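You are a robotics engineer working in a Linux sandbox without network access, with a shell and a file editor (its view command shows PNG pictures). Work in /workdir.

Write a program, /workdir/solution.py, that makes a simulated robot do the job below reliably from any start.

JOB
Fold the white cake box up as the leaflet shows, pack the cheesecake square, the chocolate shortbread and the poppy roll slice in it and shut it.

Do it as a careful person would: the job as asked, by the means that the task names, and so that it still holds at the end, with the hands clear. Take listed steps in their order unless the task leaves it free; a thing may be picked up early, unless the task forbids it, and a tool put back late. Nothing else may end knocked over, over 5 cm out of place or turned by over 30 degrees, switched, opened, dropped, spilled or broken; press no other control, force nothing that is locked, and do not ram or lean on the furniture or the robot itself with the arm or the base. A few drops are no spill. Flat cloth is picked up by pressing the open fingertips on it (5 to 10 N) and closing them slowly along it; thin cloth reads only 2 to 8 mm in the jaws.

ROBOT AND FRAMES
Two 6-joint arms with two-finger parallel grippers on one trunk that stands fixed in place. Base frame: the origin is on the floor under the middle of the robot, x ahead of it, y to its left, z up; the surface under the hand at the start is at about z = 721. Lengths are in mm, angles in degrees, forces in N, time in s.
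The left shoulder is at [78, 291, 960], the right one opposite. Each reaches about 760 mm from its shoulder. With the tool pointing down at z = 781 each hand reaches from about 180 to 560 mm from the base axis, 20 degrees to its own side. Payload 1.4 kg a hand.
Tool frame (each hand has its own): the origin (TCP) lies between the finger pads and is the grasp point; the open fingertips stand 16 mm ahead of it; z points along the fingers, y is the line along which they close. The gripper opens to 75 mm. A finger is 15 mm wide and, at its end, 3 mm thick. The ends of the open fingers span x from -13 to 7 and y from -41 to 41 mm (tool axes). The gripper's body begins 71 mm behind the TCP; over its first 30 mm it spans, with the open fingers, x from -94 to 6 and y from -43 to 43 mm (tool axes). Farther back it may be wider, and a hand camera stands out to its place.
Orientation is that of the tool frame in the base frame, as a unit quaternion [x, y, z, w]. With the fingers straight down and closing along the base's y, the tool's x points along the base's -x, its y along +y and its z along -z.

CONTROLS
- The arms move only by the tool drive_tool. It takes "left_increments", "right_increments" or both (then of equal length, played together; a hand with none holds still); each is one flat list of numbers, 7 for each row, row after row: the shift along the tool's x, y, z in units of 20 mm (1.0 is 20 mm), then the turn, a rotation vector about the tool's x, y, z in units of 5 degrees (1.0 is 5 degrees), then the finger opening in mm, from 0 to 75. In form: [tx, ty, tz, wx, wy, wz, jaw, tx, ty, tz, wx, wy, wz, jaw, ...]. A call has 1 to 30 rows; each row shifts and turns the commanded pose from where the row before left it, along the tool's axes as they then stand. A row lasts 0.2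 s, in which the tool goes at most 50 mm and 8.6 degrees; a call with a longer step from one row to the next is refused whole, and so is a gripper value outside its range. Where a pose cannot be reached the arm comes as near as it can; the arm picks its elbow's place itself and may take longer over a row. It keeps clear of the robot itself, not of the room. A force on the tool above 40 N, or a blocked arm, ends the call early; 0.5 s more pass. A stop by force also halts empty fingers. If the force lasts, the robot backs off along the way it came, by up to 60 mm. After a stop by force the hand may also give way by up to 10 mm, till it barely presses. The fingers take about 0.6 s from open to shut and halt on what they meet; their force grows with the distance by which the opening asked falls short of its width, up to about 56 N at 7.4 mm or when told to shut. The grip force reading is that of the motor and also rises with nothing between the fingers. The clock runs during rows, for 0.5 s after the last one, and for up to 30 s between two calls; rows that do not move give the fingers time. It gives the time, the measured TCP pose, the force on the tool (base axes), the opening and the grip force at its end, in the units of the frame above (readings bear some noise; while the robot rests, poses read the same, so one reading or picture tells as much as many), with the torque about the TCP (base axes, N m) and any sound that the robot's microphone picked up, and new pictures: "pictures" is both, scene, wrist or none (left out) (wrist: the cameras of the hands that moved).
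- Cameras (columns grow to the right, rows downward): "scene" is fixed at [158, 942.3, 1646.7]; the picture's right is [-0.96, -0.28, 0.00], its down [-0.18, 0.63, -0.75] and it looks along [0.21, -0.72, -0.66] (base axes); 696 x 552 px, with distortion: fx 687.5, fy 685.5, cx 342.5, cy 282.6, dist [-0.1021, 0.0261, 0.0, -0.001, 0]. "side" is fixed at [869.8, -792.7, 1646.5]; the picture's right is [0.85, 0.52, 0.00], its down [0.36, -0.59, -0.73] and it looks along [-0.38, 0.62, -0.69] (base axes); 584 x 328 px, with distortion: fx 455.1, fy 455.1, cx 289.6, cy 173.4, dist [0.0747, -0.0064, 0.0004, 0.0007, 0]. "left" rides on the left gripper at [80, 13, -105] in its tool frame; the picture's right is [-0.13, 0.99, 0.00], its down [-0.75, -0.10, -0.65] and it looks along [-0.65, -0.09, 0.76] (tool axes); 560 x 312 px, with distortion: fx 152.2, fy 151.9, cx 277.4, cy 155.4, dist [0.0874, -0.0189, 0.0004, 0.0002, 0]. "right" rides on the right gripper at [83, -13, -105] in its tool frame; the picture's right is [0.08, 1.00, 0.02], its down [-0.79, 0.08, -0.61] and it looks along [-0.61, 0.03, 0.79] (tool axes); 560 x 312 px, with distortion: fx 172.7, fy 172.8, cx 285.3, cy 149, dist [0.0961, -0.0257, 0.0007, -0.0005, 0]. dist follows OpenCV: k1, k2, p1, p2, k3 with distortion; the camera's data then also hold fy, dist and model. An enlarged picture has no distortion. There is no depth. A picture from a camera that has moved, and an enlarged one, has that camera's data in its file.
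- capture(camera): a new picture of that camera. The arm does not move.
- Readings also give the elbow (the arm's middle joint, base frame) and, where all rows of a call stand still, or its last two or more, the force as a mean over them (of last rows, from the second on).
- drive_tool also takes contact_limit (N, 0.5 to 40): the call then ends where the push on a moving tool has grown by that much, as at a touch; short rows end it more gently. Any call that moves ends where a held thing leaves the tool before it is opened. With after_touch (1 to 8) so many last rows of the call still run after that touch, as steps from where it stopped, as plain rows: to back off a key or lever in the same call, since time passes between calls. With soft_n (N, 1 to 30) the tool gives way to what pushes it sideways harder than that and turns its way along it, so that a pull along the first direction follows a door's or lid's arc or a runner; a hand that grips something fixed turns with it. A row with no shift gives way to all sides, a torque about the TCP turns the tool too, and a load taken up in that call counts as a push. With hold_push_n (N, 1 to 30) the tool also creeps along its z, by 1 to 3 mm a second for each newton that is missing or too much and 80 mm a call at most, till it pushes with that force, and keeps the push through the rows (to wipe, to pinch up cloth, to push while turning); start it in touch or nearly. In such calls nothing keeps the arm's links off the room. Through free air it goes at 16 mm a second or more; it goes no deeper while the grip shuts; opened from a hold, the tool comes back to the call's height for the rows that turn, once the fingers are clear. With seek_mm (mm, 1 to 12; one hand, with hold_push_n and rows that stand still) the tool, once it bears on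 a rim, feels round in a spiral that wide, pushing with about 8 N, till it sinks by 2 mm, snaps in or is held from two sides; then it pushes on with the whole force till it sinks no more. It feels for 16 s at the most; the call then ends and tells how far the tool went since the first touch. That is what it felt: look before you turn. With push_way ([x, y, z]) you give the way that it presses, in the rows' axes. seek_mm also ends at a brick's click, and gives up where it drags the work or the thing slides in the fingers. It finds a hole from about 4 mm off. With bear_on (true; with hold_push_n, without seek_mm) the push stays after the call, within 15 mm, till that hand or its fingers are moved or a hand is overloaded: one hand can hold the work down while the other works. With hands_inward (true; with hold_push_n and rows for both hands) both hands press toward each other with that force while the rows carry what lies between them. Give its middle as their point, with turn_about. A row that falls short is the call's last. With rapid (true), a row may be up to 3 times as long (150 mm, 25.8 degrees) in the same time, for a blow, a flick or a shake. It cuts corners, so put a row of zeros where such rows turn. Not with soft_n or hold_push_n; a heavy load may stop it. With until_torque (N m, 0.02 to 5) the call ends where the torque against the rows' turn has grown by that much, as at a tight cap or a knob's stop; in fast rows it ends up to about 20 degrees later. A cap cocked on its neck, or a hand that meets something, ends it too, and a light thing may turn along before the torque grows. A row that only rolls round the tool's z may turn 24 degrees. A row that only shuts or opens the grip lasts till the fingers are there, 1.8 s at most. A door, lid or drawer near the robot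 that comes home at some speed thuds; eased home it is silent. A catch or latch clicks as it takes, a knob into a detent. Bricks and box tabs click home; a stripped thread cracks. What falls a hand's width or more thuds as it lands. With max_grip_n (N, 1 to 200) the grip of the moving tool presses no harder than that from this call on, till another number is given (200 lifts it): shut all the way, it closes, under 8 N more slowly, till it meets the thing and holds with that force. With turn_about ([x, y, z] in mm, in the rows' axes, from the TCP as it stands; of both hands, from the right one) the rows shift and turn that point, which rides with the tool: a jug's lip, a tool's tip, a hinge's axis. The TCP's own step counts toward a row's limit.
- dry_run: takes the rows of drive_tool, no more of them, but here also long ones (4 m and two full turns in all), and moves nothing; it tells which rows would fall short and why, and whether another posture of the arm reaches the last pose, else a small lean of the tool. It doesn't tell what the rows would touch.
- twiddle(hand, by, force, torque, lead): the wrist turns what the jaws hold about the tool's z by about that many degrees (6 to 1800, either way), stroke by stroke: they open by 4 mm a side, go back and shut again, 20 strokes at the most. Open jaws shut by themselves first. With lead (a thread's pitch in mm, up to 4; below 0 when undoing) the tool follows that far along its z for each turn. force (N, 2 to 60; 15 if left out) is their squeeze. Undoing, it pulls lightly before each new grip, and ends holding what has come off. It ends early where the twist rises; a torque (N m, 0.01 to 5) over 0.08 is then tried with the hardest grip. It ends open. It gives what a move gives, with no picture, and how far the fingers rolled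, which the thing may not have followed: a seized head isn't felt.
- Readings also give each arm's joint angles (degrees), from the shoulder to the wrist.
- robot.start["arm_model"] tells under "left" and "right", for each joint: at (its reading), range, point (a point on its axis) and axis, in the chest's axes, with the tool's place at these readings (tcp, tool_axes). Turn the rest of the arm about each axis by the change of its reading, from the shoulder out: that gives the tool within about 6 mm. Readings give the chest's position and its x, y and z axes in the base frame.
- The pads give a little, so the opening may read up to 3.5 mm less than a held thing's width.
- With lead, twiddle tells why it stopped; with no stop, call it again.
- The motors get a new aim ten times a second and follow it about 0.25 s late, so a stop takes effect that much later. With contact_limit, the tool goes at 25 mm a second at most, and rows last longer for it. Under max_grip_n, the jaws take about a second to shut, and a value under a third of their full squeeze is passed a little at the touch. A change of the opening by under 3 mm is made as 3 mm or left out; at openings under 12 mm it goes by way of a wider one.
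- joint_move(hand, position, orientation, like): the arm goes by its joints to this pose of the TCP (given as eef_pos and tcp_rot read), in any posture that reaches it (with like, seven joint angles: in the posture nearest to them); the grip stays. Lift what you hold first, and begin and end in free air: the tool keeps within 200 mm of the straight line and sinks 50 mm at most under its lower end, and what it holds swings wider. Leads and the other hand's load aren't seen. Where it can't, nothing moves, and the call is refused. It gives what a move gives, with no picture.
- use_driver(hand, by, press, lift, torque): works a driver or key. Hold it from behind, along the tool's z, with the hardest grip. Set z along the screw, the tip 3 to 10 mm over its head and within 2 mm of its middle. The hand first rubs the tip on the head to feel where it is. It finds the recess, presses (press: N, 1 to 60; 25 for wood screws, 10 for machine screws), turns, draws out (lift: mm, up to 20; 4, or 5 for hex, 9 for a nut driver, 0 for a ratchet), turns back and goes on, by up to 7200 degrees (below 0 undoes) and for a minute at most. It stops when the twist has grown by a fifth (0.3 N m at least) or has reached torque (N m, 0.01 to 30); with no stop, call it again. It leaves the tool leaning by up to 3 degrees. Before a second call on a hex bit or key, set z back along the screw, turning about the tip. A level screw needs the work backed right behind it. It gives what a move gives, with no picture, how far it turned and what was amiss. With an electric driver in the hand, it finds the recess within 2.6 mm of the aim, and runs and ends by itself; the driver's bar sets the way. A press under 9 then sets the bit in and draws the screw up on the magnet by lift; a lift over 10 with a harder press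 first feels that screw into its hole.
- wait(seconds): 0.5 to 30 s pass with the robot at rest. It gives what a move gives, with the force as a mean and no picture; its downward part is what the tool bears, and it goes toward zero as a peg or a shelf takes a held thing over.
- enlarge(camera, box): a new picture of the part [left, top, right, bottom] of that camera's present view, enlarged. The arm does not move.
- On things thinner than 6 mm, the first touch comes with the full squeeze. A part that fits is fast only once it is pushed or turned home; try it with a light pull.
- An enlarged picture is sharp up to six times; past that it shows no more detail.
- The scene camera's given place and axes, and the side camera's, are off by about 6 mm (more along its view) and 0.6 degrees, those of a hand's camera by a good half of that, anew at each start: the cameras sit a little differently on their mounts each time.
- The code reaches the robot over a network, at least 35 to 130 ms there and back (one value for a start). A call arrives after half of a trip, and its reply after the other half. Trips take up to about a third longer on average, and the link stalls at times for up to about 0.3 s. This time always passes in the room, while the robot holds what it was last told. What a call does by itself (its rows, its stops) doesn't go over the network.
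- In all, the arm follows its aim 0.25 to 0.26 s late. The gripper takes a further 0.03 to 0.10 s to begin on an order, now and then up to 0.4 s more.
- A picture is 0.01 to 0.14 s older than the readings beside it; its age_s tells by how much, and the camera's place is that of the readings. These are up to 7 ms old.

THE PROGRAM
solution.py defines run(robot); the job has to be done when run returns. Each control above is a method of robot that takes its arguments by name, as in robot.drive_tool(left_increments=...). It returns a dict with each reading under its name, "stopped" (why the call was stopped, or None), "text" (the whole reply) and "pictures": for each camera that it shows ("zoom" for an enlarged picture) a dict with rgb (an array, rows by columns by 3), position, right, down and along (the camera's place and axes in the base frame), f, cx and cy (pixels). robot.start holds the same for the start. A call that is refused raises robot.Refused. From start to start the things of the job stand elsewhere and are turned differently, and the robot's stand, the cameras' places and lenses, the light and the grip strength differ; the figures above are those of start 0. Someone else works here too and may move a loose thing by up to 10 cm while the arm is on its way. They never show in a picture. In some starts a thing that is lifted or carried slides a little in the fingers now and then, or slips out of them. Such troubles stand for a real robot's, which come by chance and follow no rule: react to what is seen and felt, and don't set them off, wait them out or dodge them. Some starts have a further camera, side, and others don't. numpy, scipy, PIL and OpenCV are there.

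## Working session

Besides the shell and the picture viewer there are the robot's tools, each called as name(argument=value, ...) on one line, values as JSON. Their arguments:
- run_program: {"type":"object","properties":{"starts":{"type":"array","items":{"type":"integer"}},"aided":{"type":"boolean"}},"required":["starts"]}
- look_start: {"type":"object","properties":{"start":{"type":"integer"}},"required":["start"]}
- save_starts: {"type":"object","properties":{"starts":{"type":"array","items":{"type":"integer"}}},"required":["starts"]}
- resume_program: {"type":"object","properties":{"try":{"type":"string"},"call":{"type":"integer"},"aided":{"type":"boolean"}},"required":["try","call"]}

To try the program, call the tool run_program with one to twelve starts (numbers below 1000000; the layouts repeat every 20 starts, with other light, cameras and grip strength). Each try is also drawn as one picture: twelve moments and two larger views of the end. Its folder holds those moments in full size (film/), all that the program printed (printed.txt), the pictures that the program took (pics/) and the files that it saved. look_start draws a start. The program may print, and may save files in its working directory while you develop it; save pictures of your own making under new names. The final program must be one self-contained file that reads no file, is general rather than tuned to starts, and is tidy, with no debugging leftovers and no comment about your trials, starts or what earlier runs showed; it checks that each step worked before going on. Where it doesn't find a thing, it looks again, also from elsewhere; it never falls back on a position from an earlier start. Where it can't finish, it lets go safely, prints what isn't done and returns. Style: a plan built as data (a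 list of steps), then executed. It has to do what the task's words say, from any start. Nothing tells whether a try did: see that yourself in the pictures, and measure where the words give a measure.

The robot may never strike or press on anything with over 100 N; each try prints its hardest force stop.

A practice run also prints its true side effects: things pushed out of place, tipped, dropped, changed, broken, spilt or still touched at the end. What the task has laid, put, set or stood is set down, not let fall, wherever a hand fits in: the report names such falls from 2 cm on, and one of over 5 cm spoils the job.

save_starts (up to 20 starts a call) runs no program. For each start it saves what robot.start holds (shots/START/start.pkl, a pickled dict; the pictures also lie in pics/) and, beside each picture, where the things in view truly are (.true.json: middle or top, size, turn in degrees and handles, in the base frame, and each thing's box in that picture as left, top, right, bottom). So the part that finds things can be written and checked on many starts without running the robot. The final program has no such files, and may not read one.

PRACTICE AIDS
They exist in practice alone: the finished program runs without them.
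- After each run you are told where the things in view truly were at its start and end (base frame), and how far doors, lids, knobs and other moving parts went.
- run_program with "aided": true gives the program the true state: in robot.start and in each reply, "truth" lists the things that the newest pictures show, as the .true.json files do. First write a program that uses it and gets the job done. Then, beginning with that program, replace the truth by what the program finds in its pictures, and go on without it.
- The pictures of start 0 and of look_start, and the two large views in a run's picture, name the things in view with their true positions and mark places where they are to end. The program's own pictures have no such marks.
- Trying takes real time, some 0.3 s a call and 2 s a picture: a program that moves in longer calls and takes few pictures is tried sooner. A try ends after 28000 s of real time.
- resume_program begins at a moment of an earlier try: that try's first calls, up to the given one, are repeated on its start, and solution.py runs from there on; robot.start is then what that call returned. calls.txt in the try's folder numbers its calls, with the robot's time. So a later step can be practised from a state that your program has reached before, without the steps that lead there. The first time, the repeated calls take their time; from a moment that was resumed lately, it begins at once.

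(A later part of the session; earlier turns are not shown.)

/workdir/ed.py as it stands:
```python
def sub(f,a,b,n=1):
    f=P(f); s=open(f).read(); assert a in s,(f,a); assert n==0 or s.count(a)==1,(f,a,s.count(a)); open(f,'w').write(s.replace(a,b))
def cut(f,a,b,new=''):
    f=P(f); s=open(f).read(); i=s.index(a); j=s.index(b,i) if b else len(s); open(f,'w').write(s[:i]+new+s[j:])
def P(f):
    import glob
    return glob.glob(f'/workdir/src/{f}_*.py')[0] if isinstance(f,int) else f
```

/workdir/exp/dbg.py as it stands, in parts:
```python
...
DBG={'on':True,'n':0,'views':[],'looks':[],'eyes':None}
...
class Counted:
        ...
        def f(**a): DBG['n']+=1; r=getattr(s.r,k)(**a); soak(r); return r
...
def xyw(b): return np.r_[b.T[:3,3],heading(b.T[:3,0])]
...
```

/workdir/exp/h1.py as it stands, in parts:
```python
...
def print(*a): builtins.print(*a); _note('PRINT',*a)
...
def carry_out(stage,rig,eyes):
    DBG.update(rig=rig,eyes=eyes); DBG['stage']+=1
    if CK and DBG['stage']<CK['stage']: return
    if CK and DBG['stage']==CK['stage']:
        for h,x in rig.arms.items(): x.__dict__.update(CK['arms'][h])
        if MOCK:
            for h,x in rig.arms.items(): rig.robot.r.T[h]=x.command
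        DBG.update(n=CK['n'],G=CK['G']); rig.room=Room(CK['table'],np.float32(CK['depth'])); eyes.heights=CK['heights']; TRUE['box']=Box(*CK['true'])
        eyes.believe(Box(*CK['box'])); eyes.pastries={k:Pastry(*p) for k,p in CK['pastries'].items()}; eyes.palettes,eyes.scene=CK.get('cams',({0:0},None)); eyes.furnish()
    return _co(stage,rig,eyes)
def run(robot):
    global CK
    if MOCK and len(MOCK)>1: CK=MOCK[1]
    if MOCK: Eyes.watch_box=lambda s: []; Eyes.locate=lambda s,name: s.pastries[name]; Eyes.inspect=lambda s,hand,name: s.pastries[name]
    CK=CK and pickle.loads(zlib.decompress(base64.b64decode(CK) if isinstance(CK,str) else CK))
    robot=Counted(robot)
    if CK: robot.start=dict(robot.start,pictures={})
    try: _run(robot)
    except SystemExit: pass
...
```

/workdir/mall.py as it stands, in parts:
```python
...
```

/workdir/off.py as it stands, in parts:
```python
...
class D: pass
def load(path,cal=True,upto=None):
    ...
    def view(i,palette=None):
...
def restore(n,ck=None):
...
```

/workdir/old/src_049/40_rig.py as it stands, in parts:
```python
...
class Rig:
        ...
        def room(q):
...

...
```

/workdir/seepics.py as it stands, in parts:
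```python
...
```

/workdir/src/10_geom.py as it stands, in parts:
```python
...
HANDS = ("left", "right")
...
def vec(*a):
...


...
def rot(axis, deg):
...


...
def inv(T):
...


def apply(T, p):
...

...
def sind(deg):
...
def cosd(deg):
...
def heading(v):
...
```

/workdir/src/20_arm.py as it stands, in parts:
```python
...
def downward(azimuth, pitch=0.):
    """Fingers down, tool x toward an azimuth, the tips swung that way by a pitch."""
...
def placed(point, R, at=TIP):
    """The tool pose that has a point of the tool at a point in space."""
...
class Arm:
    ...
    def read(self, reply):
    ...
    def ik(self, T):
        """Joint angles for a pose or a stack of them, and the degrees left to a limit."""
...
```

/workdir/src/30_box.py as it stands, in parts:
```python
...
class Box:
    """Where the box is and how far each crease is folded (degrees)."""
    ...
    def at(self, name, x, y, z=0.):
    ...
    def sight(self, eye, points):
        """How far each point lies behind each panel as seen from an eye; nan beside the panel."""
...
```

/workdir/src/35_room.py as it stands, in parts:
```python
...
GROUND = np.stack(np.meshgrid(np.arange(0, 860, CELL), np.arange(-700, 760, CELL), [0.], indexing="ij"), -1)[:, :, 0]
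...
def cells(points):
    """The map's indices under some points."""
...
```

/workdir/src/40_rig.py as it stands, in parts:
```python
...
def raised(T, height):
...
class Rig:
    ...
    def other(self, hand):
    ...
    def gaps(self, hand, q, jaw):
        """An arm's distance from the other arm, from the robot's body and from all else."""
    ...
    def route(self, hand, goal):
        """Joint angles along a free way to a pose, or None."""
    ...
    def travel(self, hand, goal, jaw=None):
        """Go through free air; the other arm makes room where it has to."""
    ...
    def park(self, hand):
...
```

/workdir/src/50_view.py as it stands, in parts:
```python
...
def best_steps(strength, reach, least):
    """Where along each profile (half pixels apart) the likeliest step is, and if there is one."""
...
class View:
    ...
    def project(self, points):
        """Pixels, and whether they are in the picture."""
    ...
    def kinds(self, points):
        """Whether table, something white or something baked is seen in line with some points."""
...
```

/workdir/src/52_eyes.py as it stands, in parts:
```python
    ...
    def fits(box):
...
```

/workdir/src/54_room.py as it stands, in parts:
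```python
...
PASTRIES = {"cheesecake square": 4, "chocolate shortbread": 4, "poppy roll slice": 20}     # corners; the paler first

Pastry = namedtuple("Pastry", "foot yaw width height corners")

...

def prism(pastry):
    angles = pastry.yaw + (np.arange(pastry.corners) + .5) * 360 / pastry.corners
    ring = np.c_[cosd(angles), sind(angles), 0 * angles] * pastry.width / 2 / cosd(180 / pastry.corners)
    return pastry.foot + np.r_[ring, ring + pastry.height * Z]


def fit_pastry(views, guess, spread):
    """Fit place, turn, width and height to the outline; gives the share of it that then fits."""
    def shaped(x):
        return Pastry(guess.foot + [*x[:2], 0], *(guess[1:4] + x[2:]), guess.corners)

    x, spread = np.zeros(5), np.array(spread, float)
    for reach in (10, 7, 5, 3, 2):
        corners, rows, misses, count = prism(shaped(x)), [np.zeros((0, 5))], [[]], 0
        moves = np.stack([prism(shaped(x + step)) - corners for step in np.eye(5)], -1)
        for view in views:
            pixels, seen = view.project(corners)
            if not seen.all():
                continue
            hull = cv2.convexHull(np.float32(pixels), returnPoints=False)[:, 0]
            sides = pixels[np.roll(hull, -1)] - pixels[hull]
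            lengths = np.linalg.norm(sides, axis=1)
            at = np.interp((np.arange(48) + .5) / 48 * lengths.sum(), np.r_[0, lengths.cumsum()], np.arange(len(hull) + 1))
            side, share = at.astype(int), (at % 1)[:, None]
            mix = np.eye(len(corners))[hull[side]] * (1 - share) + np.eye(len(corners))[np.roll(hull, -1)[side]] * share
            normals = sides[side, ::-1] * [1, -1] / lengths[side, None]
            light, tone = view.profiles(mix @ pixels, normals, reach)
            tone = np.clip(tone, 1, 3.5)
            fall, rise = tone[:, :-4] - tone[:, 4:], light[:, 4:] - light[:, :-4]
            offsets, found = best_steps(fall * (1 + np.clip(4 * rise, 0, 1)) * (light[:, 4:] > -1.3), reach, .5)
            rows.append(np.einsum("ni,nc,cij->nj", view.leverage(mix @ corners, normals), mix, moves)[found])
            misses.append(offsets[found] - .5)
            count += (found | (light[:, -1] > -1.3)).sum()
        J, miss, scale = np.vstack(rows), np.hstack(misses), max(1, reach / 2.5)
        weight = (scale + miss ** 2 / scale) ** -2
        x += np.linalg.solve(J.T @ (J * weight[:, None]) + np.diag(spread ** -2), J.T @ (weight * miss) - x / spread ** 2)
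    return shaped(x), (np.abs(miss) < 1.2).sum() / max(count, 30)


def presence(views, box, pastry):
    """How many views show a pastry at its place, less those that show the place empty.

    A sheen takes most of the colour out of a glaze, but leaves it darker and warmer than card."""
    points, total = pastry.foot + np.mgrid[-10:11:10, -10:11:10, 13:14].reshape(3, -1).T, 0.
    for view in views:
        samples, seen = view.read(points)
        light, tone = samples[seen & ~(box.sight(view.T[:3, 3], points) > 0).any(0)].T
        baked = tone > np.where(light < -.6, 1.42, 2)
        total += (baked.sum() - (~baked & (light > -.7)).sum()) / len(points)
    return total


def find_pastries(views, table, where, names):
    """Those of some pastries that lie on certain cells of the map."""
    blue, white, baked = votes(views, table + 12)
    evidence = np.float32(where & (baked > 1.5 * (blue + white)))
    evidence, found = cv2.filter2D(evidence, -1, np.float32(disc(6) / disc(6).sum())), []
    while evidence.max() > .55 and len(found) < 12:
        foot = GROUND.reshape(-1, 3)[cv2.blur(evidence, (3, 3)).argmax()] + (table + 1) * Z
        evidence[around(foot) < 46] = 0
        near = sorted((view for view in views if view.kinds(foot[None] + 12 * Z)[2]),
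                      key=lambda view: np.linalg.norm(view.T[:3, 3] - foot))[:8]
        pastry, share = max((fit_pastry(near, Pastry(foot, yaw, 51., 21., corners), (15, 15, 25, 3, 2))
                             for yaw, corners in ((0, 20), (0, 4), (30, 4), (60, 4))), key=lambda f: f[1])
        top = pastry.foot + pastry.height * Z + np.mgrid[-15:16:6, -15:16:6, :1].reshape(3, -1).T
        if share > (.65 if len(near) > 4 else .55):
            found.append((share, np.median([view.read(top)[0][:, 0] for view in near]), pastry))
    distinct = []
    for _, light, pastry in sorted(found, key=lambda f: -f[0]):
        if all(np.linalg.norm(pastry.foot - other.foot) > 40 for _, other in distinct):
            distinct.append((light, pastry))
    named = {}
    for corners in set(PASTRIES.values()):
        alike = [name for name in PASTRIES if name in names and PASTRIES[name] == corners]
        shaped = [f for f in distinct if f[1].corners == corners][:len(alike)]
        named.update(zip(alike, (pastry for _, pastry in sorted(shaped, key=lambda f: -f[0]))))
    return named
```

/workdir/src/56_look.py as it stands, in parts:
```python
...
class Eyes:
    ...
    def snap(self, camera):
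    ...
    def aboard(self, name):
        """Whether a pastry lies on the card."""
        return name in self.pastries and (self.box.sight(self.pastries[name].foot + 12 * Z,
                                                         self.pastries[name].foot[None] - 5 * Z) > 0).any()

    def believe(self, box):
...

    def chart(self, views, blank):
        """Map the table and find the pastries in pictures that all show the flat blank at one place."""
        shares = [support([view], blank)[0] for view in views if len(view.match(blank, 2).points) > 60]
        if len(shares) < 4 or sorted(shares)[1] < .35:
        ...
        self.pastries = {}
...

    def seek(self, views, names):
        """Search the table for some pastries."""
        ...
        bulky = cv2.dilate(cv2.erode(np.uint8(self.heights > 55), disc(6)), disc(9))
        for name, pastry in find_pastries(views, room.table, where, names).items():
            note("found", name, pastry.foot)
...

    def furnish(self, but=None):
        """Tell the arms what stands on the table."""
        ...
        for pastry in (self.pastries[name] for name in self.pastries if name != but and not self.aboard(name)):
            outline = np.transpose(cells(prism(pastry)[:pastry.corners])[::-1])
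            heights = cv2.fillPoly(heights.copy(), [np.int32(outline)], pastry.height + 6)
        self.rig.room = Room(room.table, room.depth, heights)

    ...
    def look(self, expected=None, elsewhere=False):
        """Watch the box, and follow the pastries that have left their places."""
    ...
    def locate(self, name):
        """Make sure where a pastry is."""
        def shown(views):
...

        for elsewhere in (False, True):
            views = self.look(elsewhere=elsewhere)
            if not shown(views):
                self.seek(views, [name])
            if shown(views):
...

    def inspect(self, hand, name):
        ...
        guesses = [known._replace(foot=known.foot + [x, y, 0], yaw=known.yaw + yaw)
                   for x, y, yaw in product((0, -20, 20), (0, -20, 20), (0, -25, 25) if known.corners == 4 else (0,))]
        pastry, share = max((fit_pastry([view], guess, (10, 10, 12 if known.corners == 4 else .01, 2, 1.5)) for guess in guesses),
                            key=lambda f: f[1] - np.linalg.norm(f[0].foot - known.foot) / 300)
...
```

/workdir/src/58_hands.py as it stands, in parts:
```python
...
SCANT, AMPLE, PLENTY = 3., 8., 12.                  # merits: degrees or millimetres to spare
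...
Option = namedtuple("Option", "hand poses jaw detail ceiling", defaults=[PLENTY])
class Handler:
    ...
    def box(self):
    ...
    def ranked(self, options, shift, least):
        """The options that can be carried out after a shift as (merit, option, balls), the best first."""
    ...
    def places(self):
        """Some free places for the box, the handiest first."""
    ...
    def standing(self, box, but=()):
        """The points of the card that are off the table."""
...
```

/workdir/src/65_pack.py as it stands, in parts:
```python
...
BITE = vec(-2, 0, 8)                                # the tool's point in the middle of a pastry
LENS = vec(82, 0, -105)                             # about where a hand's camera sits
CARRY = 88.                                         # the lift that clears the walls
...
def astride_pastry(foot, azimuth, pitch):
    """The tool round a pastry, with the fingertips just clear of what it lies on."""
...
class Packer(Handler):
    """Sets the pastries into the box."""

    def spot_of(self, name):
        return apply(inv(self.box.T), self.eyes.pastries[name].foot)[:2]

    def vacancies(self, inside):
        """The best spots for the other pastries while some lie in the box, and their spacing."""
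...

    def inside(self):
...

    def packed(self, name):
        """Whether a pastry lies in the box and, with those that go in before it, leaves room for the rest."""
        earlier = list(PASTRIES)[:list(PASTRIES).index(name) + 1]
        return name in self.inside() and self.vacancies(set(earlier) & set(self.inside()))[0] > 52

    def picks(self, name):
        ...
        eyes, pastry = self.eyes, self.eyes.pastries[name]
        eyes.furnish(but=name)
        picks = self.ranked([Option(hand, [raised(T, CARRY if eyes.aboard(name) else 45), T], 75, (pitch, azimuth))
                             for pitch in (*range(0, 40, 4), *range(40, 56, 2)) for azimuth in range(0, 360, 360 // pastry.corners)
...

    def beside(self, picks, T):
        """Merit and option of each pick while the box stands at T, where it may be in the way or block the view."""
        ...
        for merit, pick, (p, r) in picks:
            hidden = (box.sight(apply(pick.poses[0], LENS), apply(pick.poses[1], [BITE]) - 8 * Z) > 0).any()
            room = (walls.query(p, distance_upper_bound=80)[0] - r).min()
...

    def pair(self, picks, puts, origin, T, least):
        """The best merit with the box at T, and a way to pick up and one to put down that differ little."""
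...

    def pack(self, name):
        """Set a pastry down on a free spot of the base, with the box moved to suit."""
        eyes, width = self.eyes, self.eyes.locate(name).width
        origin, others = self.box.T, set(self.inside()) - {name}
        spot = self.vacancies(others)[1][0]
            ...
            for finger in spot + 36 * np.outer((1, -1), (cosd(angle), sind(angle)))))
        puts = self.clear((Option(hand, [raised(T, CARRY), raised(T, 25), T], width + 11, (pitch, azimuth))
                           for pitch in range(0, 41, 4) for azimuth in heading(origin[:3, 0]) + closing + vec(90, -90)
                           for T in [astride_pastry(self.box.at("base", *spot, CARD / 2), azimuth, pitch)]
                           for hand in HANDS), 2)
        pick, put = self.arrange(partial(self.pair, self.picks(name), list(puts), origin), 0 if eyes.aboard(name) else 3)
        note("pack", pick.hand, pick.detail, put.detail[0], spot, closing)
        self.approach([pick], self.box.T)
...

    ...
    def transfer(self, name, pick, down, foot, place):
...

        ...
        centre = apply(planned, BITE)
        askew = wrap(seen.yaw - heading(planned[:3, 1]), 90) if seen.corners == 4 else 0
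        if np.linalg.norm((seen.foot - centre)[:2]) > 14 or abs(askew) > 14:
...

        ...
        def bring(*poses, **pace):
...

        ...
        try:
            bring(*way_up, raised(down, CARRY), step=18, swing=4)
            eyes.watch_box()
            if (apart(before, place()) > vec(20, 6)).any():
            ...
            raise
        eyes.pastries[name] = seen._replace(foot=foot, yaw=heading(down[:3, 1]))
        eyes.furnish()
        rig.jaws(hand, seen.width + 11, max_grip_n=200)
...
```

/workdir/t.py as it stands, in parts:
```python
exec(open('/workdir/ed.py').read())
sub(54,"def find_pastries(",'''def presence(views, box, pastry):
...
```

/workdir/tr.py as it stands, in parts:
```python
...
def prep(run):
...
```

View /workdir/pics/m.png

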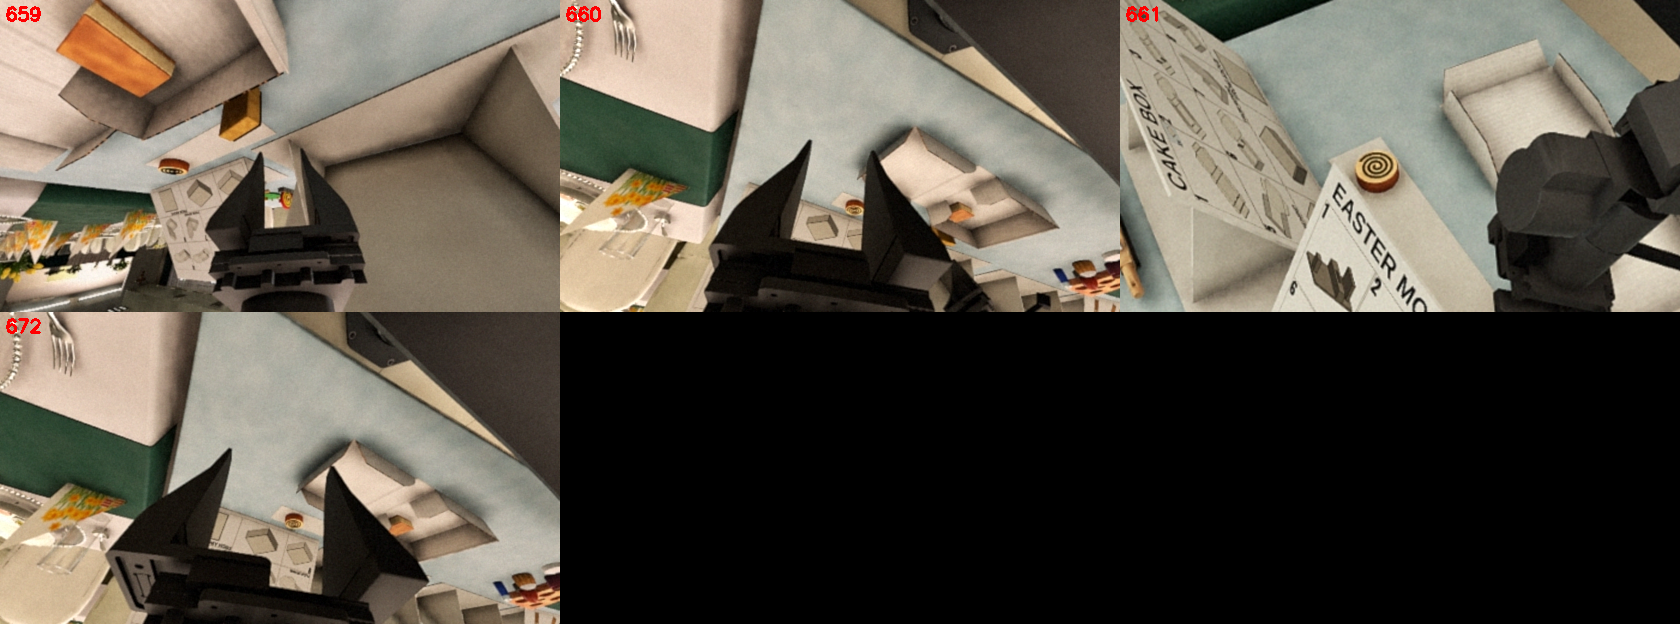

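```bash
cd /workdir && python3 - <<'E'
exec(open('/workdir/ed.py').read())
sub(54,'''Pastry = namedtuple("Pastry", "foot yaw width height corners")''','''Pastry = namedtuple("Pastry", "foot yaw width height corners tilt", defaults=[0.])''')
cut(54,'def prism(pastry):','        for view in views:\n            pixels, seen = view.project(corners)','''def attitude(pastry):
    return rot(Z, pastry.yaw) @ rot(X, pastry.tilt)


def upended(pastry):
    return abs(pastry.tilt) > 20


def prism(pastry):
    angles = (np.arange(pastry.corners) + .5) * 360 / pastry.corners
    ring = np.c_[cosd(angles), sind(angles), 0 * angles] * pastry.width / 2 / cosd(180 / pastry.corners)
    points = np.r_[ring - pastry.height / 2 * Z, ring + pastry.height / 2 * Z] @ attitude(pastry).T
    return pastry.foot + points - points[:, 2].min() * Z


def fit_pastry(views, box, guess, spread):
    """Fit place, turn, width, height and tilt to the outline; gives the share of it that then fits."""
    def shaped(x):
        return Pastry(guess.foot + [*x[:2], 0], *(guess[1:4] + x[2:5]), guess.corners, guess.tilt + x[5])

    x, spread = np.zeros(6), vec(*spread, 12 if upended(guess) else .01)
    for reach in (10, 7, 5, 3, 2):
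        corners, rows, misses, count = prism(shaped(x)), [np.zeros((0, 6))], [[]], 0
        moves = np.stack([prism(shaped(x + step)) - corners for step in np.eye(6)], -1)
''')
sub(54,'''            offsets, found = best_steps(fall * (1 + np.clip(4 * rise, 0, 1)) * (light[:, 4:] > -1.3), reach, .5)
''','''            plain = (light[:, 4:] > -1.3) & ~box.hides(view.T[:3, 3], mix @ corners + 2 * Z)[:, None]
            offsets, found = best_steps(fall * (1 + np.clip(4 * rise, 0, 1)) * plain, reach, .5)
''')
sub(54,"count += (found | (light[:, -1] > -1.3)).sum()","count += (found | plain[:, -1]).sum()")
sub(54,"~(box.sight(view.T[:3, 3], points) > 0).any(0)","~box.hides(view.T[:3, 3], points)")
cut(54,'def find_pastries(','    evidence, found = cv2.filter2D','''def find_pastries(views, box, where, names):
    """Those of some pastries that lie on certain cells of the map."""
    points = GROUND[where] + (box.T[2, 3] + 11) * Z
    blue, white, baked = sum(view.kinds(points) * (1 - box.hides(view.T[:3, 3], points)) for view in views)
    evidence = np.zeros(where.shape, np.float32)
    evidence[where] = baked > 1.5 * (blue + white)
''')
sub(54,"argmax()] + (table + 1) * Z","argmax()] + box.T[2, 3] * Z")
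sub(54,'''        pastry, share = max((fit_pastry(near, Pastry(foot, yaw, 51., 21., corners), (15, 15, 25, 3, 2))
                             for yaw, corners in ((0, 20), (0, 4), (30, 4), (60, 4))), key=lambda f: f[1])
''','''        pastry, share = max((fit_pastry(near, box, Pastry(foot, yaw, 51., 21., corners, tilt), (15, 15, 25, 3, 2))
                             for yaw, corners, tilt in lies), key=lambda f: f[1] - .08 * upended(f[0]))
''')
sub(54,'''    while evidence.max() > .55 and len(found) < 12:
''','''    lies = [(0, 20, 0), (0, 4, 0), (30, 4, 0), (60, 4, 0)]
    if len(names) == 1:
        lies += product(range(0, 360, 40), [PASTRIES[names[0]]], [75])
    while evidence.max() > (.35 if len(names) == 1 else .55) and len(found) < 12:
''')
sub(56,"find_pastries(views, room.table, where, names)","find_pastries(views, self.box, where, names)")
sub(56,'''        return name in self.pastries and (self.box.sight(self.pastries[name].foot + 12 * Z,
                                                         self.pastries[name].foot[None] - 5 * Z) > 0).any()
''','''        return name in self.pastries and self.box.hides(self.pastries[name].foot + 12 * Z, self.pastries[name].foot[None] - 5 * Z)[0]
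''')
sub(56,'''            outline = np.transpose(cells(prism(pastry)[:pastry.corners])[::-1])
            heights = cv2.fillPoly(heights.copy(), [np.int32(outline)], pastry.height + 6)
''','''            outline = cv2.convexHull(np.int32(np.transpose(cells(prism(pastry))[::-1])))
            heights = cv2.fillPoly(heights.copy(), [outline], np.ptp(prism(pastry)[:, 2]) + 6)
''')
sub(56,"fit_pastry([view], guess, (10, 10, 12 if known.corners == 4 else .01, 2, 1.5))","fit_pastry([view], self.box, guess, (10, 10, 12 if sided(known) else .01, 2, 1.5))")
sub(56,"(0, -25, 25) if known.corners == 4 else (0,)","(0, -25, 25) if sided(known) else (0,)")
sub(54,'''def prism(pastry):''','''def sided(pastry):
    """Whether it matters from which side a pastry is taken."""
    return pastry.corners == 4 or upended(pastry)


def prism(pastry):''')
sub(56,'''        for elsewhere in (False, True):
            views = self.look(elsewhere=elsewhere)
            if not shown(views):
''','''        views = []
        for source in (self.look, self.over_box, partial(self.look, elsewhere=True)):
            views = [view for view in views if view.arm] + list(source())
            if not shown(views):
''')
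sub(56,'''    def chart(self, views, blank):''','''    def over_box(self):
        """Pictures of what the box's walls hide from afar."""
        rig = self.rig
        for hand, arm in rig.arms.items():
            rig.park(rig.other(hand))
            for ahead, pitch in product((130, 90, 50, 10), (0, -15, -30)):
                spot = self.box.at("base", 0, -90, 135) + [ahead, 110 * arm.side, 0]
                T = placed(spot, downward(heading(arm.foot - spot), pitch))
                q, spare = arm.ik(T)
                if spare > 8 and rig.gaps(hand, q, 75).min() > 22 and rig.route(hand, T) is not None:
                    rig.travel(hand, T, 75)
                    yield self.snap(hand)
                    break
        yield self.snap("scene")

    def chart(self, views, blank):''')
sub(65,"hidden = (box.sight(apply(pick.poses[0], LENS), apply(pick.poses[1], [BITE]) - 8 * Z) > 0).any()","hidden, = box.hides(apply(pick.poses[0], LENS), apply(pick.poses[1], [BITE]) - 8 * Z)")
E
sed -n '/def sight/,/^$/p' src/30_box.py; grep -n "def sight" -A22 src/30_box.py | tail -14; grep -n "def downward" -A4 src/*.py; grep -n "def hand_balls" -A12 src/20_arm.py | cut -c1-170;  grep -n "^FINGER\|^HAND_BALLS" -A1 src/20_arm.py | cut -c1-200
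```

```text
    def sight(self, eye, points):
        """How far each point lies behind each panel as seen from an eye; nan beside the panel."""
        frames = np.array([inv(self.frame(name)) for name in PANELS])
        a = (frames[:, :3, :3] @ eye + frames[:, :3, 3])[:, None]
        rays = (points - eye) @ np.swapaxes(frames[:, :3, :3], 1, 2)
        t = -a[..., 2] / (rays[..., 2] + 1e-9)
        hit = (t > 0) & (panel_at(a + t[..., None] * rays) == np.arange(len(frames))[:, None])
        return np.where(hit, (1 - t) * np.linalg.norm(points - eye, axis=1), np.nan)

133:    def sight(self, eye, points):
134-        """How far each point lies behind each panel as seen from an eye; nan beside the panel."""
135-        frames = np.array([inv(self.frame(name)) for name in PANELS])
136-        a = (frames[:, :3, :3] @ eye + frames[:, :3, 3])[:, None]
137-        rays = (points - eye) @ np.swapaxes(frames[:, :3, :3], 1, 2)
138-        t = -a[..., 2] / (rays[..., 2] + 1e-9)
139-        hit = (t > 0) & (panel_at(a + t[..., None] * rays) == np.arange(len(frames))[:, None])
140-        return np.where(hit, (1 - t) * np.linalg.norm(points - eye, axis=1), np.nan)
141-
142-
143-FLAT = Box(np.eye(4))
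144-LATCHED = dict.fromkeys([*family("front wall"), "far side", "far front ear", "near side", "near front ear"], 90)
src/20_arm.py:24:def downward(azimuth, pitch=0.):
src/20_arm.py-25-    """Fingers down, tool x toward an azimuth, the tips swung that way by a pitch."""
src/20_arm.py-26-    return rot(Z, azimuth) @ rot(X, 180) @ rot(Y, pitch)
src/20_arm.py-27-
src/20_arm.py-28-
39:def hand_balls(T, jaw):
40-    """Centres and radii of balls that fill the fingers and the hand; T may be a stack."""
41-    finger = FINGER_BALLS + [0, jaw / 2, 0, 0]
42-    balls = np.r_[finger, finger * [1, -1, 1, 1], HAND_BALLS]
43-    return balls[:, :3] @ np.swapaxes(T[..., :3, :3], -1, -2) + T[..., None, :3, 3], balls[:, 3]
44-
45-
46-class Arm:
47-    """Kinematics of one arm, with the errors between its readings and the truth."""
48-
49-    # joint offsets (deg), camera shift (mm) and turn (deg), sag of joints 2 to 5 (deg / N m)
50-    PRIOR = np.r_[0, -.8, np.zeros(10), .09, .04, .3, -.4]
51-    SPREAD = np.r_[1.2, 1, 1, 2.5, 2, 3, 4, 3, 4, .4, .4, .4, .05, .05, .25, .5]
13:HAND_BALLS = np.array([(x, y, -80, 19) for x in (-5, -42, -79) for y in (-33, 0, 33)] + [
14-    (-44, 0, -110, 36), (-44, 0, -140, 34), (-44, 0, -170, 38),
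--
16:FINGER_BALLS = np.array([(0, 1, 9, 7), (-3, 2, -2, 9), (-18, 2, -8, 8), (-4, 4, -20, 10),
17-                         (-31, 4, -22, 10), (-45, 6, -36, 9), (-8, 8, -48, 14), (-36, 8, -50, 14),
--
19:FINGERS, UPPER_ARM = 2 * len(FINGER_BALLS), 4       # how many of an arm's balls, the first and the last
20-
```

```bash
cd /workdir && python3 - <<'E'
exec(open('/workdir/ed.py').read())
sub(30,'''        return np.where(hit, (1 - t) * np.linalg.norm(points - eye, axis=1), np.nan)
''','''        return np.where(hit, (1 - t) * np.linalg.norm(points - eye, axis=1), np.nan)

    def hides(self, eye, points):
        return (self.sight(eye, points) > 0).any(0)
''')
sub(65,'''    """Sets the pastries into the box."""
''','''    """Sets the pastries into the box."""

    def __init__(self, rig, eyes):
        super().__init__(rig, eyes)
        self.fallen = set()                         # pastries that were picked up and not set down
''')
sub(65,'''        """Whether a pastry lies in the box and, with those that go in before it, leaves room for the rest."""
        earlier = list(PASTRIES)[:list(PASTRIES).index(name) + 1]
        return name in self.inside() and self.vacancies(set(earlier) & set(self.inside()))[0] > 52
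''','''        """Whether a pastry was set in the box and, with those that go in before it, leaves room for the rest."""
        earlier = list(PASTRIES)[:list(PASTRIES).index(name) + 1]
        return (name in set(self.inside()) - self.fallen and not upended(self.eyes.pastries[name])
                and self.vacancies(set(earlier) & set(self.inside()))[0] > 52)
''')
cut(65,'        eyes.furnish(but=name)\n','        eyes.furnish()\n        return picks','''        lift, jaw = (CARRY, min(75, pastry.width + 15)) if eyes.aboard(name) else (45, 75)
        foot, pitches, step = pastry.foot, (*range(0, 40, 4), *range(40, 56, 2)), 360 // pastry.corners
        if upended(pastry):
            foot, pitches, step = prism(pastry).mean(0) - 9 * Z, (*range(-40, 0, 4), *pitches), 180
        eyes.furnish(but=name)
        picks = self.ranked([Option(hand, [raised(T, lift), T], jaw, (pitch, azimuth))
                             for pitch in pitches for azimuth in range(90, 450, step)
                             for T in [astride_pastry(foot, pastry.yaw + azimuth, pitch)] for hand in HANDS], np.eye(4), 0)
''')
sub(65,'''        eyes.furnish()
        return picks
''','''        eyes.furnish()
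        return [(min(merit, self.elbow_room(apply(pick.poses[1], [[0, -jaw / 2, 8], [0, jaw / 2, 8]]), name) - 5), pick, balls)
                for merit, pick, balls in picks]

    def elbow_room(self, fingers, name):
        """How far the fingers that take a pastry stay from the others in the box."""
        others = [self.eyes.pastries[other] for other in self.inside() if other != name]
        return min((np.abs((fingers - other.foot) @ rot(Z, other.yaw)).max(1).min() - other.width / 2 for other in others),
                   default=np.inf)
''')
cut(65,'    def pair(self','    def pack(self','''    def pair(self, pastry, picks, puts, origin, T, least):
        """The best merit with the box at T, and a way to pick up and one to put down that bring a pastry down flat."""
        def awkwardness(A, B):
            slant = np.degrees(np.arccos(min(1, abs(axis @ A[:3, :3] @ B[2, :3]))))
            return max(slant / 12, slant / 2 - 16) + max(0, -3 * A[:3, 1] @ B[:3, 1])

        axis, puts = attitude(pastry)[:, 2], self.ranked(puts, T @ inv(origin), SCANT)
        return max([(least, None)] + [
            (min(merit, worth + 8) - awkwardness(pick.poses[0], put.poses[0]), [pick, put])
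            for merit, pick in self.beside(picks, T) if merit > least
            for worth, put, _ in puts if put.hand == pick.hand], key=by_merit)

''')
sub(65,'''        eyes, width = self.eyes, self.eyes.locate(name).width
''','''        eyes, pastry = self.eyes, self.eyes.locate(name)
''')
sub(65,"width + 11, (pitch, azimuth))\n                           for pitch in range(0, 41, 4) for azimuth","pastry.width + 11, (pitch, azimuth))\n                           for pitch in range(-32 * upended(pastry), 41, 4)\n                           for azimuth")
sub(65,'''        pick, put = self.arrange(partial(self.pair, self.picks(name), list(puts), origin), 0 if eyes.aboard(name) else 3)
''','''        try:
            pick, put = self.arrange(partial(self.pair, pastry, self.picks(name), list(puts), origin), 0 if eyes.aboard(name) else 3)
        except Crowded:
            self.fallen.discard(name)
            raise
''')
sub(65,"if seen.corners == 4 else 0","if sided(seen) else 0")
sub(65,'''        try:
            bring(*way_up''','''        self.fallen.add(name)
        try:
            bring(*way_up''')
sub(65,'''        eyes.pastries[name] = seen._replace(foot=foot, yaw=heading(down[:3, 1]))
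''','''        self.fallen.discard(name)
        eyes.pastries[name] = seen._replace(foot=foot, yaw=heading(down[:3, 1]), tilt=0.)
''')
E
cat > t11.py <<'E'
from tr import *
d=prep('069_start166'); rig,eyes=restore(6,d.cks[661]); V=[]; name='chocolate shortbread'
print('true',apply(d.G,vec(493,145,0)))
for ids,T,f,ex,n in [l for l in d.looks if 659<l[4]<690]:
    W,t=d.get(ids); V=[v for v in V if v.arm]+W; eyes.pastries.pop(name,None); t0=time.process_time(); eyes.seek(V,[name]); p=eyes.pastries.get(name)
    print(n,len(V),p and (p.foot,np.round(p[1:]),presence(V,eyes.box,p)),round(time.process_time()-t0,1))
    if p: keep=p
eyes.pastries[name]=keep; eyes.furnish(); P=Packer(rig,eyes); eyes.locate=lambda n:eyes.pastries[n]
def arrange(rate,moves):
    m,c=rate(eyes.box.T,-20); print(m,[(o.hand,o.detail) for o in c]); t0=time.process_time()
    for T in P.places()[:60:6]:
        m,c=rate(T,-20); print(xyw(Box(T)),round(m,1),[(o.hand,o.detail[0]) for o in c or []])
    raise SystemExit
P.arrange=arrange; P.pack(name)
E
python3 t11.py
```

```text
true [480.9 157.2 730.6]
661 3 (array([484.2, 154.6, 730.6]), array([105.,  46.,  20.,   4.,  83.]), np.float64(1.5555555555555554)) 0.7
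664 5 None 1.0
673 9 (array([482.4, 156.6, 730.6]), array([283.,  47.,  19.,   4.,  91.]), np.float64(4.666666666666666)) 1.2
678 11 (array([482.6, 156.5, 730.6]), array([283.,  46.,  19.,   4.,  91.]), np.float64(5.111111111111111)) 1.5
681 13 (array([484.6, 154.5, 730.6]), array([281.,  46.,  19.,   4.,  91.]), np.float64(5.555555555555555)) 1.8
11.109952127295585 [('left', (32, 270)), ('left', (-20, np.float64(181.23935437134998)))]
[361.5 131.5 730.6   1.1] 6.9 [('left', 28), ('left', -20)]
[362.5 133.1 730.6   0.6] 5.8 [('left', 28), ('left', -20)]
[361.5 128.1 730.6  -0. ] 5.4 [('left', 28), ('left', -20)]
[357.7 125.6 730.6   2.3] 11.1 [('left', 32), ('left', -20)]
[356.3 127.  730.6   2.8] 11.1 [('left', 32), ('left', -20)]
[360.5 139.7 730.6  -0.8] 5.8 [('left', 28), ('left', -20)]
[365.  119.5 730.6  -0.1] 1.6 [('left', 24), ('left', -20)]
[367.1 131.9 730.6  -0.9] -0.9 [('left', 32), ('left', -20)]
[366.3 146.6 730.6   1.3] 2.0 [('left', 20), ('left', -20)]
[364.4 142.1 730.6  -1.7] 1.1 [('left', 32), ('left', -20)]
```

```bash
cd /workdir && python3 - <<'E'
exec(open('/workdir/ed.py').read())
sub(65,"name) - 5), pick, balls)","name) - 8), pick, balls)")
E
cat > exp/refall.py <<'E'
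_pack=Packer.pack
def pack(s,name):
    _pack(s,name)
    if name=='poppy roll slice' and 'once' not in DBG: DBG['once']=1; s.fallen|=set(PASTRIES); print('refall')
Packer.pack=pack
E
./mk 'calls=1500' && python3 mall.py 4 6 9 10 | sed 's/[a-z]*[A-Z][A-Z]*:[0-9.]*>[0-9.]* /m/g' | cut -c1-300; X=refall ./mk 'calls=1500' 069_start166 661
```

```text
4: aside poppy roll slice right [ 540. -420. 727.] mmpl42,36 pr24,24 pr24,24 calls 390 sim 824 cpu 15
6: mpl20,20 pl24,24 pr24,24 calls 366 sim 781 cpu 12
9: mmmmmmmmpr48,28 mpr36,12 pl40,40 mcalls 437 sim 941 cpu 48
10: mmmmmpl48,24 mpl46,12 pr20,20 calls 405 sim 861 cpu 19
```

resume_program(try="069_start166", call=661, aided=true)

```text
start 166: the program ran to its end; ended at 1234 s after 199 calls; force stops 0; side effects: none; picture: runs/070_start166/film.png
truly, at the start (base frame, mm): white cake box middle [329.0, -12.0, 727.0], turned -179.0 degrees; cheesecake square middle [522.0, -16.0, 739.0], turned 129.0 degrees; white cake box inside top [329.0, -13.0, 728.0], turned -179.0 degrees; chocolate shortbread middle [519.0, 185.0, 737.0], turned -122.0 degrees; poppy roll slice middle [567.0, -105.0, 739.0], turned -83.0 degrees; white cake box back wall middle [332.0, -128.0, 727.0], turned to -0.0 degrees (shut 90.0, open 0.0); white cake box left back ear middle [444.0, -124.0, 727.0], turned to 0.0 degrees (shut 90.0, open 0.0); white cake box lid middle [335.0, -240.0, 727.0], turned to 0.0 degrees (shut 90.0, open 0.0); white cake box left lid wing middle [438.0, -241.0, 727.0], turned to 0.0 degrees (shut 90.0, open 0.0); white cake box right back ear middle [220.0, -130.0, 727.0], turned to 0.0 degrees (shut 90.0, open 0.0); white cake box right lid wing middle [232.0, -246.0, 727.0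], turned to 0.0 degrees (shut 90.0, open 0.0); white cake box left side middle [441.0, -9.0, 727.0], turned to 0.0 degrees (shut 90.0, open 0.0); white cake box inner wall middle [325.0, 160.0, 727.0], turned to -0.0 degrees (shut 90.0, open 0.0); white cake box wall top middle [326.0, 132.0, 727.0], turned to -0.0 degrees (shut 90.0, open 0.0); white cake box front wall middle [327.0, 104.0, 727.0], turned to -0.0 degrees (shut 90.0, open 0.0); white cake box lid flap middle [337.0, -348.0, 727.0], turned to 0.0 degrees (shut 90.0, open 0.0)
truly, at the end (base frame, mm): white cake box middle [363.0, 135.0, 727.0], turned -178.0 degrees; cheesecake square middle [401.0, 99.0, 739.0], turned 93.0 degrees; chocolate shortbread middle [333.0, 98.0, 739.0], turned 2.0 degrees; poppy roll slice middle [361.0, 169.0, 739.0], turned 36.0 degrees; white cake box wall top middle [360.0, 222.0, 780.0], turned to 89.0 degrees (shut 90.0, open 0.0); white cake box right front ear middle [303.0, 220.0, 754.0], turned to 89.6 degrees (shut 90.0, open 0.0); white cake box lid flap middle [360.0, 216.0, 762.0], turned to 88.9 degrees (shut 90.0, open 0.0); white cake box front wall middle [359.0, 224.0, 754.0], turned to 89.5 degrees (shut 90.0, open 0.0); white cake box inner wall middle [360.0, 219.0, 754.0], turned to 90.2 degrees (shut 90.0, open 0.0); white cake box left front ear middle [416.0, 224.0, 753.0], turned to 89.6 degrees (shut 90.0, open 0.0); white cake box right lid wing middle [283.0, 130.0, 761.0], turned to 97.0 degrees (shut 90.0, open 0.0); white cake box lid middle [364.0, 129.0, 782.0], turned to 90.7 degrees (shut 90.0, open 0.0); white cake box right side middle [277.0, 131.0, 754.0], turned to 89.4 degrees (shut 90.0, open 0.0); fork middle [317.0, -600.0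, 773.0], turned 6.0 degrees; white cake box left lid wing middle [443.0, 137.0, 762.0], turned to 98.0 degrees (shut 90.0, open 0.0); white cake box left side middle [449.0, 138.0, 754.0], turned to 91.0 degrees (shut 90.0, open 0.0)
truly, parts that move: white cake box back wall turns from 90 (shut) to 0 (open) degrees: -0 at the start, -6.1 to 90.5 on the way, 87.6 at the end; white cake box left back ear turns from 90 (shut) to 0 (open) degrees: 0 at the start, -8.1 to 158.8 on the way, 89.5 at the end; white cake box lid turns from 90 (shut) to 0 (open) degrees: 0 at the start, -3 to 90.7 on the way, 90.7 at the end; white cake box left lid wing turns from 90 (shut) to 0 (open) degrees: 0 at the start, 0 to 167.9 on the way, 98 at the end; white cake box right back ear turns from 90 (shut) to 0 (open) degrees: 0 at the start, -19.2 to 159.3 on the way, 89.5 at the end; white cake box right lid wing turns from 90 (shut) to 0 (open) degrees: 0 at the start, 0 to 166.3 on the way, 97 at the end; white cake box left side turns from 90 (shut) to 0 (open) degrees: 0 at the start, 0 to 144.3 on the way, 91 at the end; white cake box inner wall turns from 90 (shut) to 0 (open) degrees: -0 at the start, -0.1 to 106.8 on the way, 90.2 at the end
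refall
The box is folded, packed and shut.
```

```bash
cd /workdir; grep -E "^#|^pack|^inspect|^found|cho\[" runs/070_start166/log.txt | cut -c1-110 | head -36; python3 seepics.py 070_start166 3 $(python3 - <<'E'
import pickle,re
d=pickle.load(open('/workdir/runs/070_start166/d.pkl','rb')); ks=sorted(d['cks']); n=[v[5] for v in d['views'] if v[2]]
print(*[x for x in n if 664<x<680][:3],*[x for x in n if x<ks[1]][-2:-1],*[x for x in n if x<ks[-1]][-2:])
E
)
```

```text
#661 pack the chocolate shortbread cpu1
found chocolate shortbread [483.1 155.4 730.6]
pack left (36, 270) -16 (-35, -35) 90
inspect 83.3 [-6.5  1.7  0. ] 3.1 48.4
    #688 l[134 12 21] e[-2 0 -1] w48.6 g2 cho[2 1 -3]t90  
    #689 l[-38 -33 95] e[1 2 1] w45.2 g4 cho[-5 -0 -4]t141  
    #693 l[-40 -35 93] e[-1 0 -0] w45.2 g4 cho[-5 -1 -4]t141  
    #694 l[-40 -36 11] e[-0 -1 6] w45.2 g4 cho[-6 0 0]t164 box[363,130,727]y2t0 choc[-39,-36,19]  
    #695 l[-40 -36 10] e[-1 -1 4] w59.3 cho[-5 0 -5]t180 choc[-38,-36,12]  
#702 pack the poppy roll slice cpu7
pack right (24, 180) 24 (0, 31) 0
inspect 95.8 [-3.6 -0.9  0. ] 0.0 49.4
#732 pack the cheesecake square cpu10
pack right (12, 180) 16 (35, -35) 90
inspect 88.6 [ 4.7 -1.3  0. ] -0.4 47.0
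#762 pack the chocolate shortbread cpu13
pack left (4, 360) 4 (-35, -35) 90
inspect 79.5 [-2.3 -1.5  0. ] 0.9 51.0
    #775 l[-38 -33 4] e[-2 1 -1] w43.3 g6 cho[-1 -1 0]t180  
    #776 l[-40 -34 90] e[-3 1 -2] w42.9 g6 cho[1 -1 -0]t180 choc=0  
    #780 l[-41 -33 90] e[-4 2 -2] w42.9 g6 cho[1 -0 0]t180  
    #781 l[-35 -35 94] e[1 -0 2] w42.9 g6 cho[0 0 0]t179  
    #782 l[-36 -34 6] e[0 1 1] w42.9 g6 cho[0 -1 0]t179 choc[-32,-35,14]  
    #783 l[-36 -34 6] e[0 1 1] w61.9 cho[0 -1 -2]t180 choc[-32,-35,12]  
#790 pack the poppy roll slice cpu16
pack left (0, 234) 0 (0, 31) 0
inspect 75.0 [-1.9  3.5  0. ] 0.0 46.8
#819 shut the lid cpu19
```

View /workdir/pics/m.png

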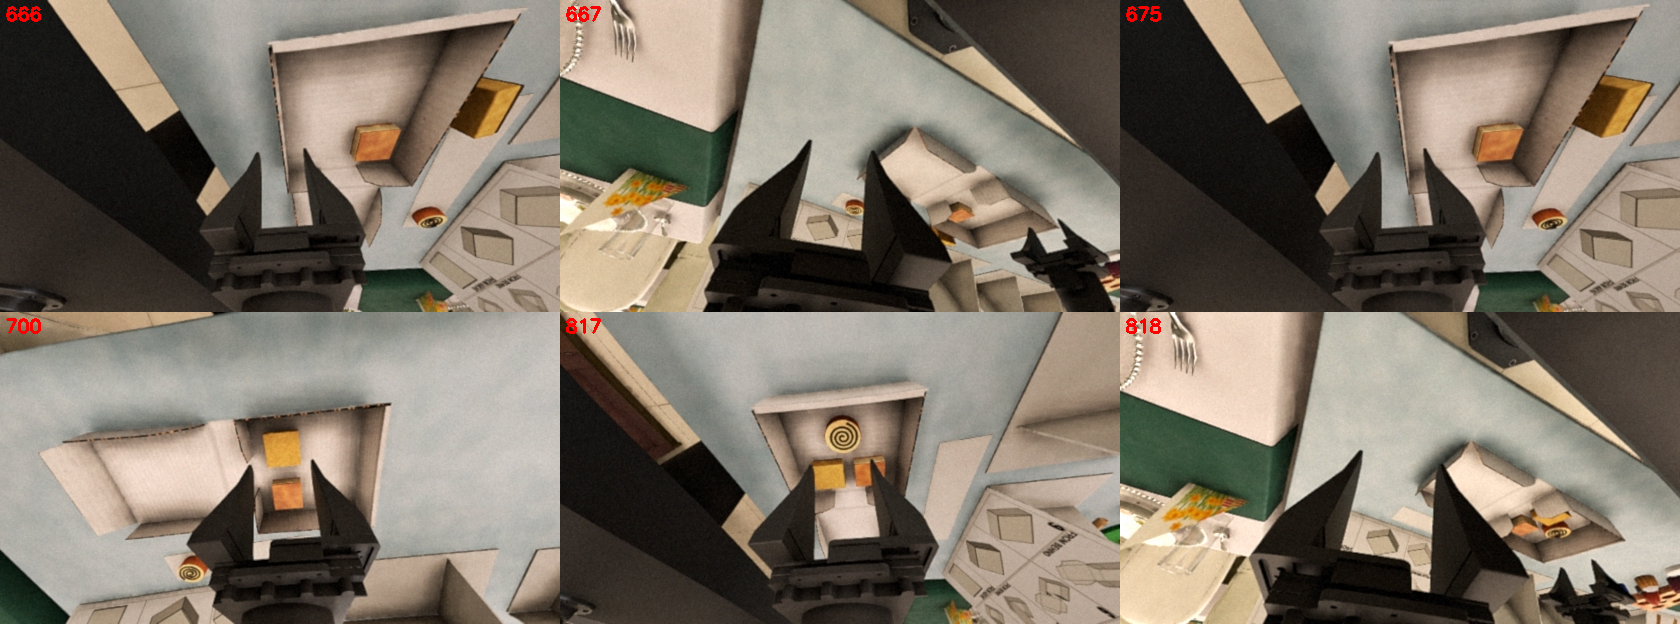

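```bash
cd /workdir && python3 - <<'E'
exec(open('/workdir/ed.py').read())
cut(65,'    def pair(self','    def pack(self','''    def top_side(self, pastry):
        """The way that a pastry's top faces; one that has tipped off a rim has its underside toward it."""
        axis, card = attitude(pastry)[:, 2], self.standing(self.box)
        away = pastry.foot - card[cKDTree(card).query(pastry.foot)[1]]
        return -axis if upended(pastry) and axis[:2] @ away[:2] < 0 else axis

    def pair(self, top, picks, puts, origin, T, least):
        """The best merit with the box at T, and a way to pick up and one to put down that leave a pastry's top up."""
        def rated(merit, A, B):
            upright = top @ A[:3, :3] @ B[2, :3]
            slant = np.degrees(np.arccos(min(1, abs(upright))))
            merit -= max(slant / 12, slant / 2 - 18) + max(0, -3 * A[:3, 1] @ B[:3, 1])
            return merit if upright > 0 else min(merit, SCANT + merit / 20)

        puts = self.ranked(puts, T @ inv(origin), SCANT)
        return max([(least, None)] + [
            (rated(min(merit, worth + 8), pick.poses[0], put.poses[0]), [pick, put])
            for merit, pick in self.beside(picks, T) if merit > least
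            for worth, put, _ in puts if put.hand == pick.hand], key=by_merit)

''')
sub(65,'''            pick, put = self.arrange(partial(self.pair, pastry, self.picks(name), list(puts), origin), 0 if eyes.aboard(name) else 3)
''','''            pick, put = self.arrange(partial(self.pair, self.top_side(pastry), self.picks(name), list(puts), origin),
                                     0 if eyes.aboard(name) else 3)
''')
E
python3 t11.py | tail -11
```

```text
3.55758293439413 [('left', (32, 270)), ('left', (-20, np.float64(181.23935437134998)))]
[361.5 131.5 730.6   1.1] 3.4 [('left', 24), ('left', -20)]
[362.5 133.1 730.6   0.6] 3.4 [('left', 24), ('left', -20)]
[361.5 128.1 730.6  -0. ] 3.4 [('left', 24), ('left', -20)]
[357.7 125.6 730.6   2.3] 3.6 [('left', 32), ('left', -20)]
[356.3 127.  730.6   2.8] 3.6 [('left', 32), ('left', -20)]
[360.5 139.7 730.6  -0.8] 3.4 [('left', 24), ('left', -20)]
[365.  119.5 730.6  -0.1] 3.2 [('left', 24), ('left', -20)]
[367.1 131.9 730.6  -0.9] 0.6 [('left', 20), ('left', -20)]
[366.3 146.6 730.6   1.3] 3.2 [('left', 20), ('left', -20)]
[364.4 142.1 730.6  -1.7] 2.9 [('left', 24), ('left', -20)]
```

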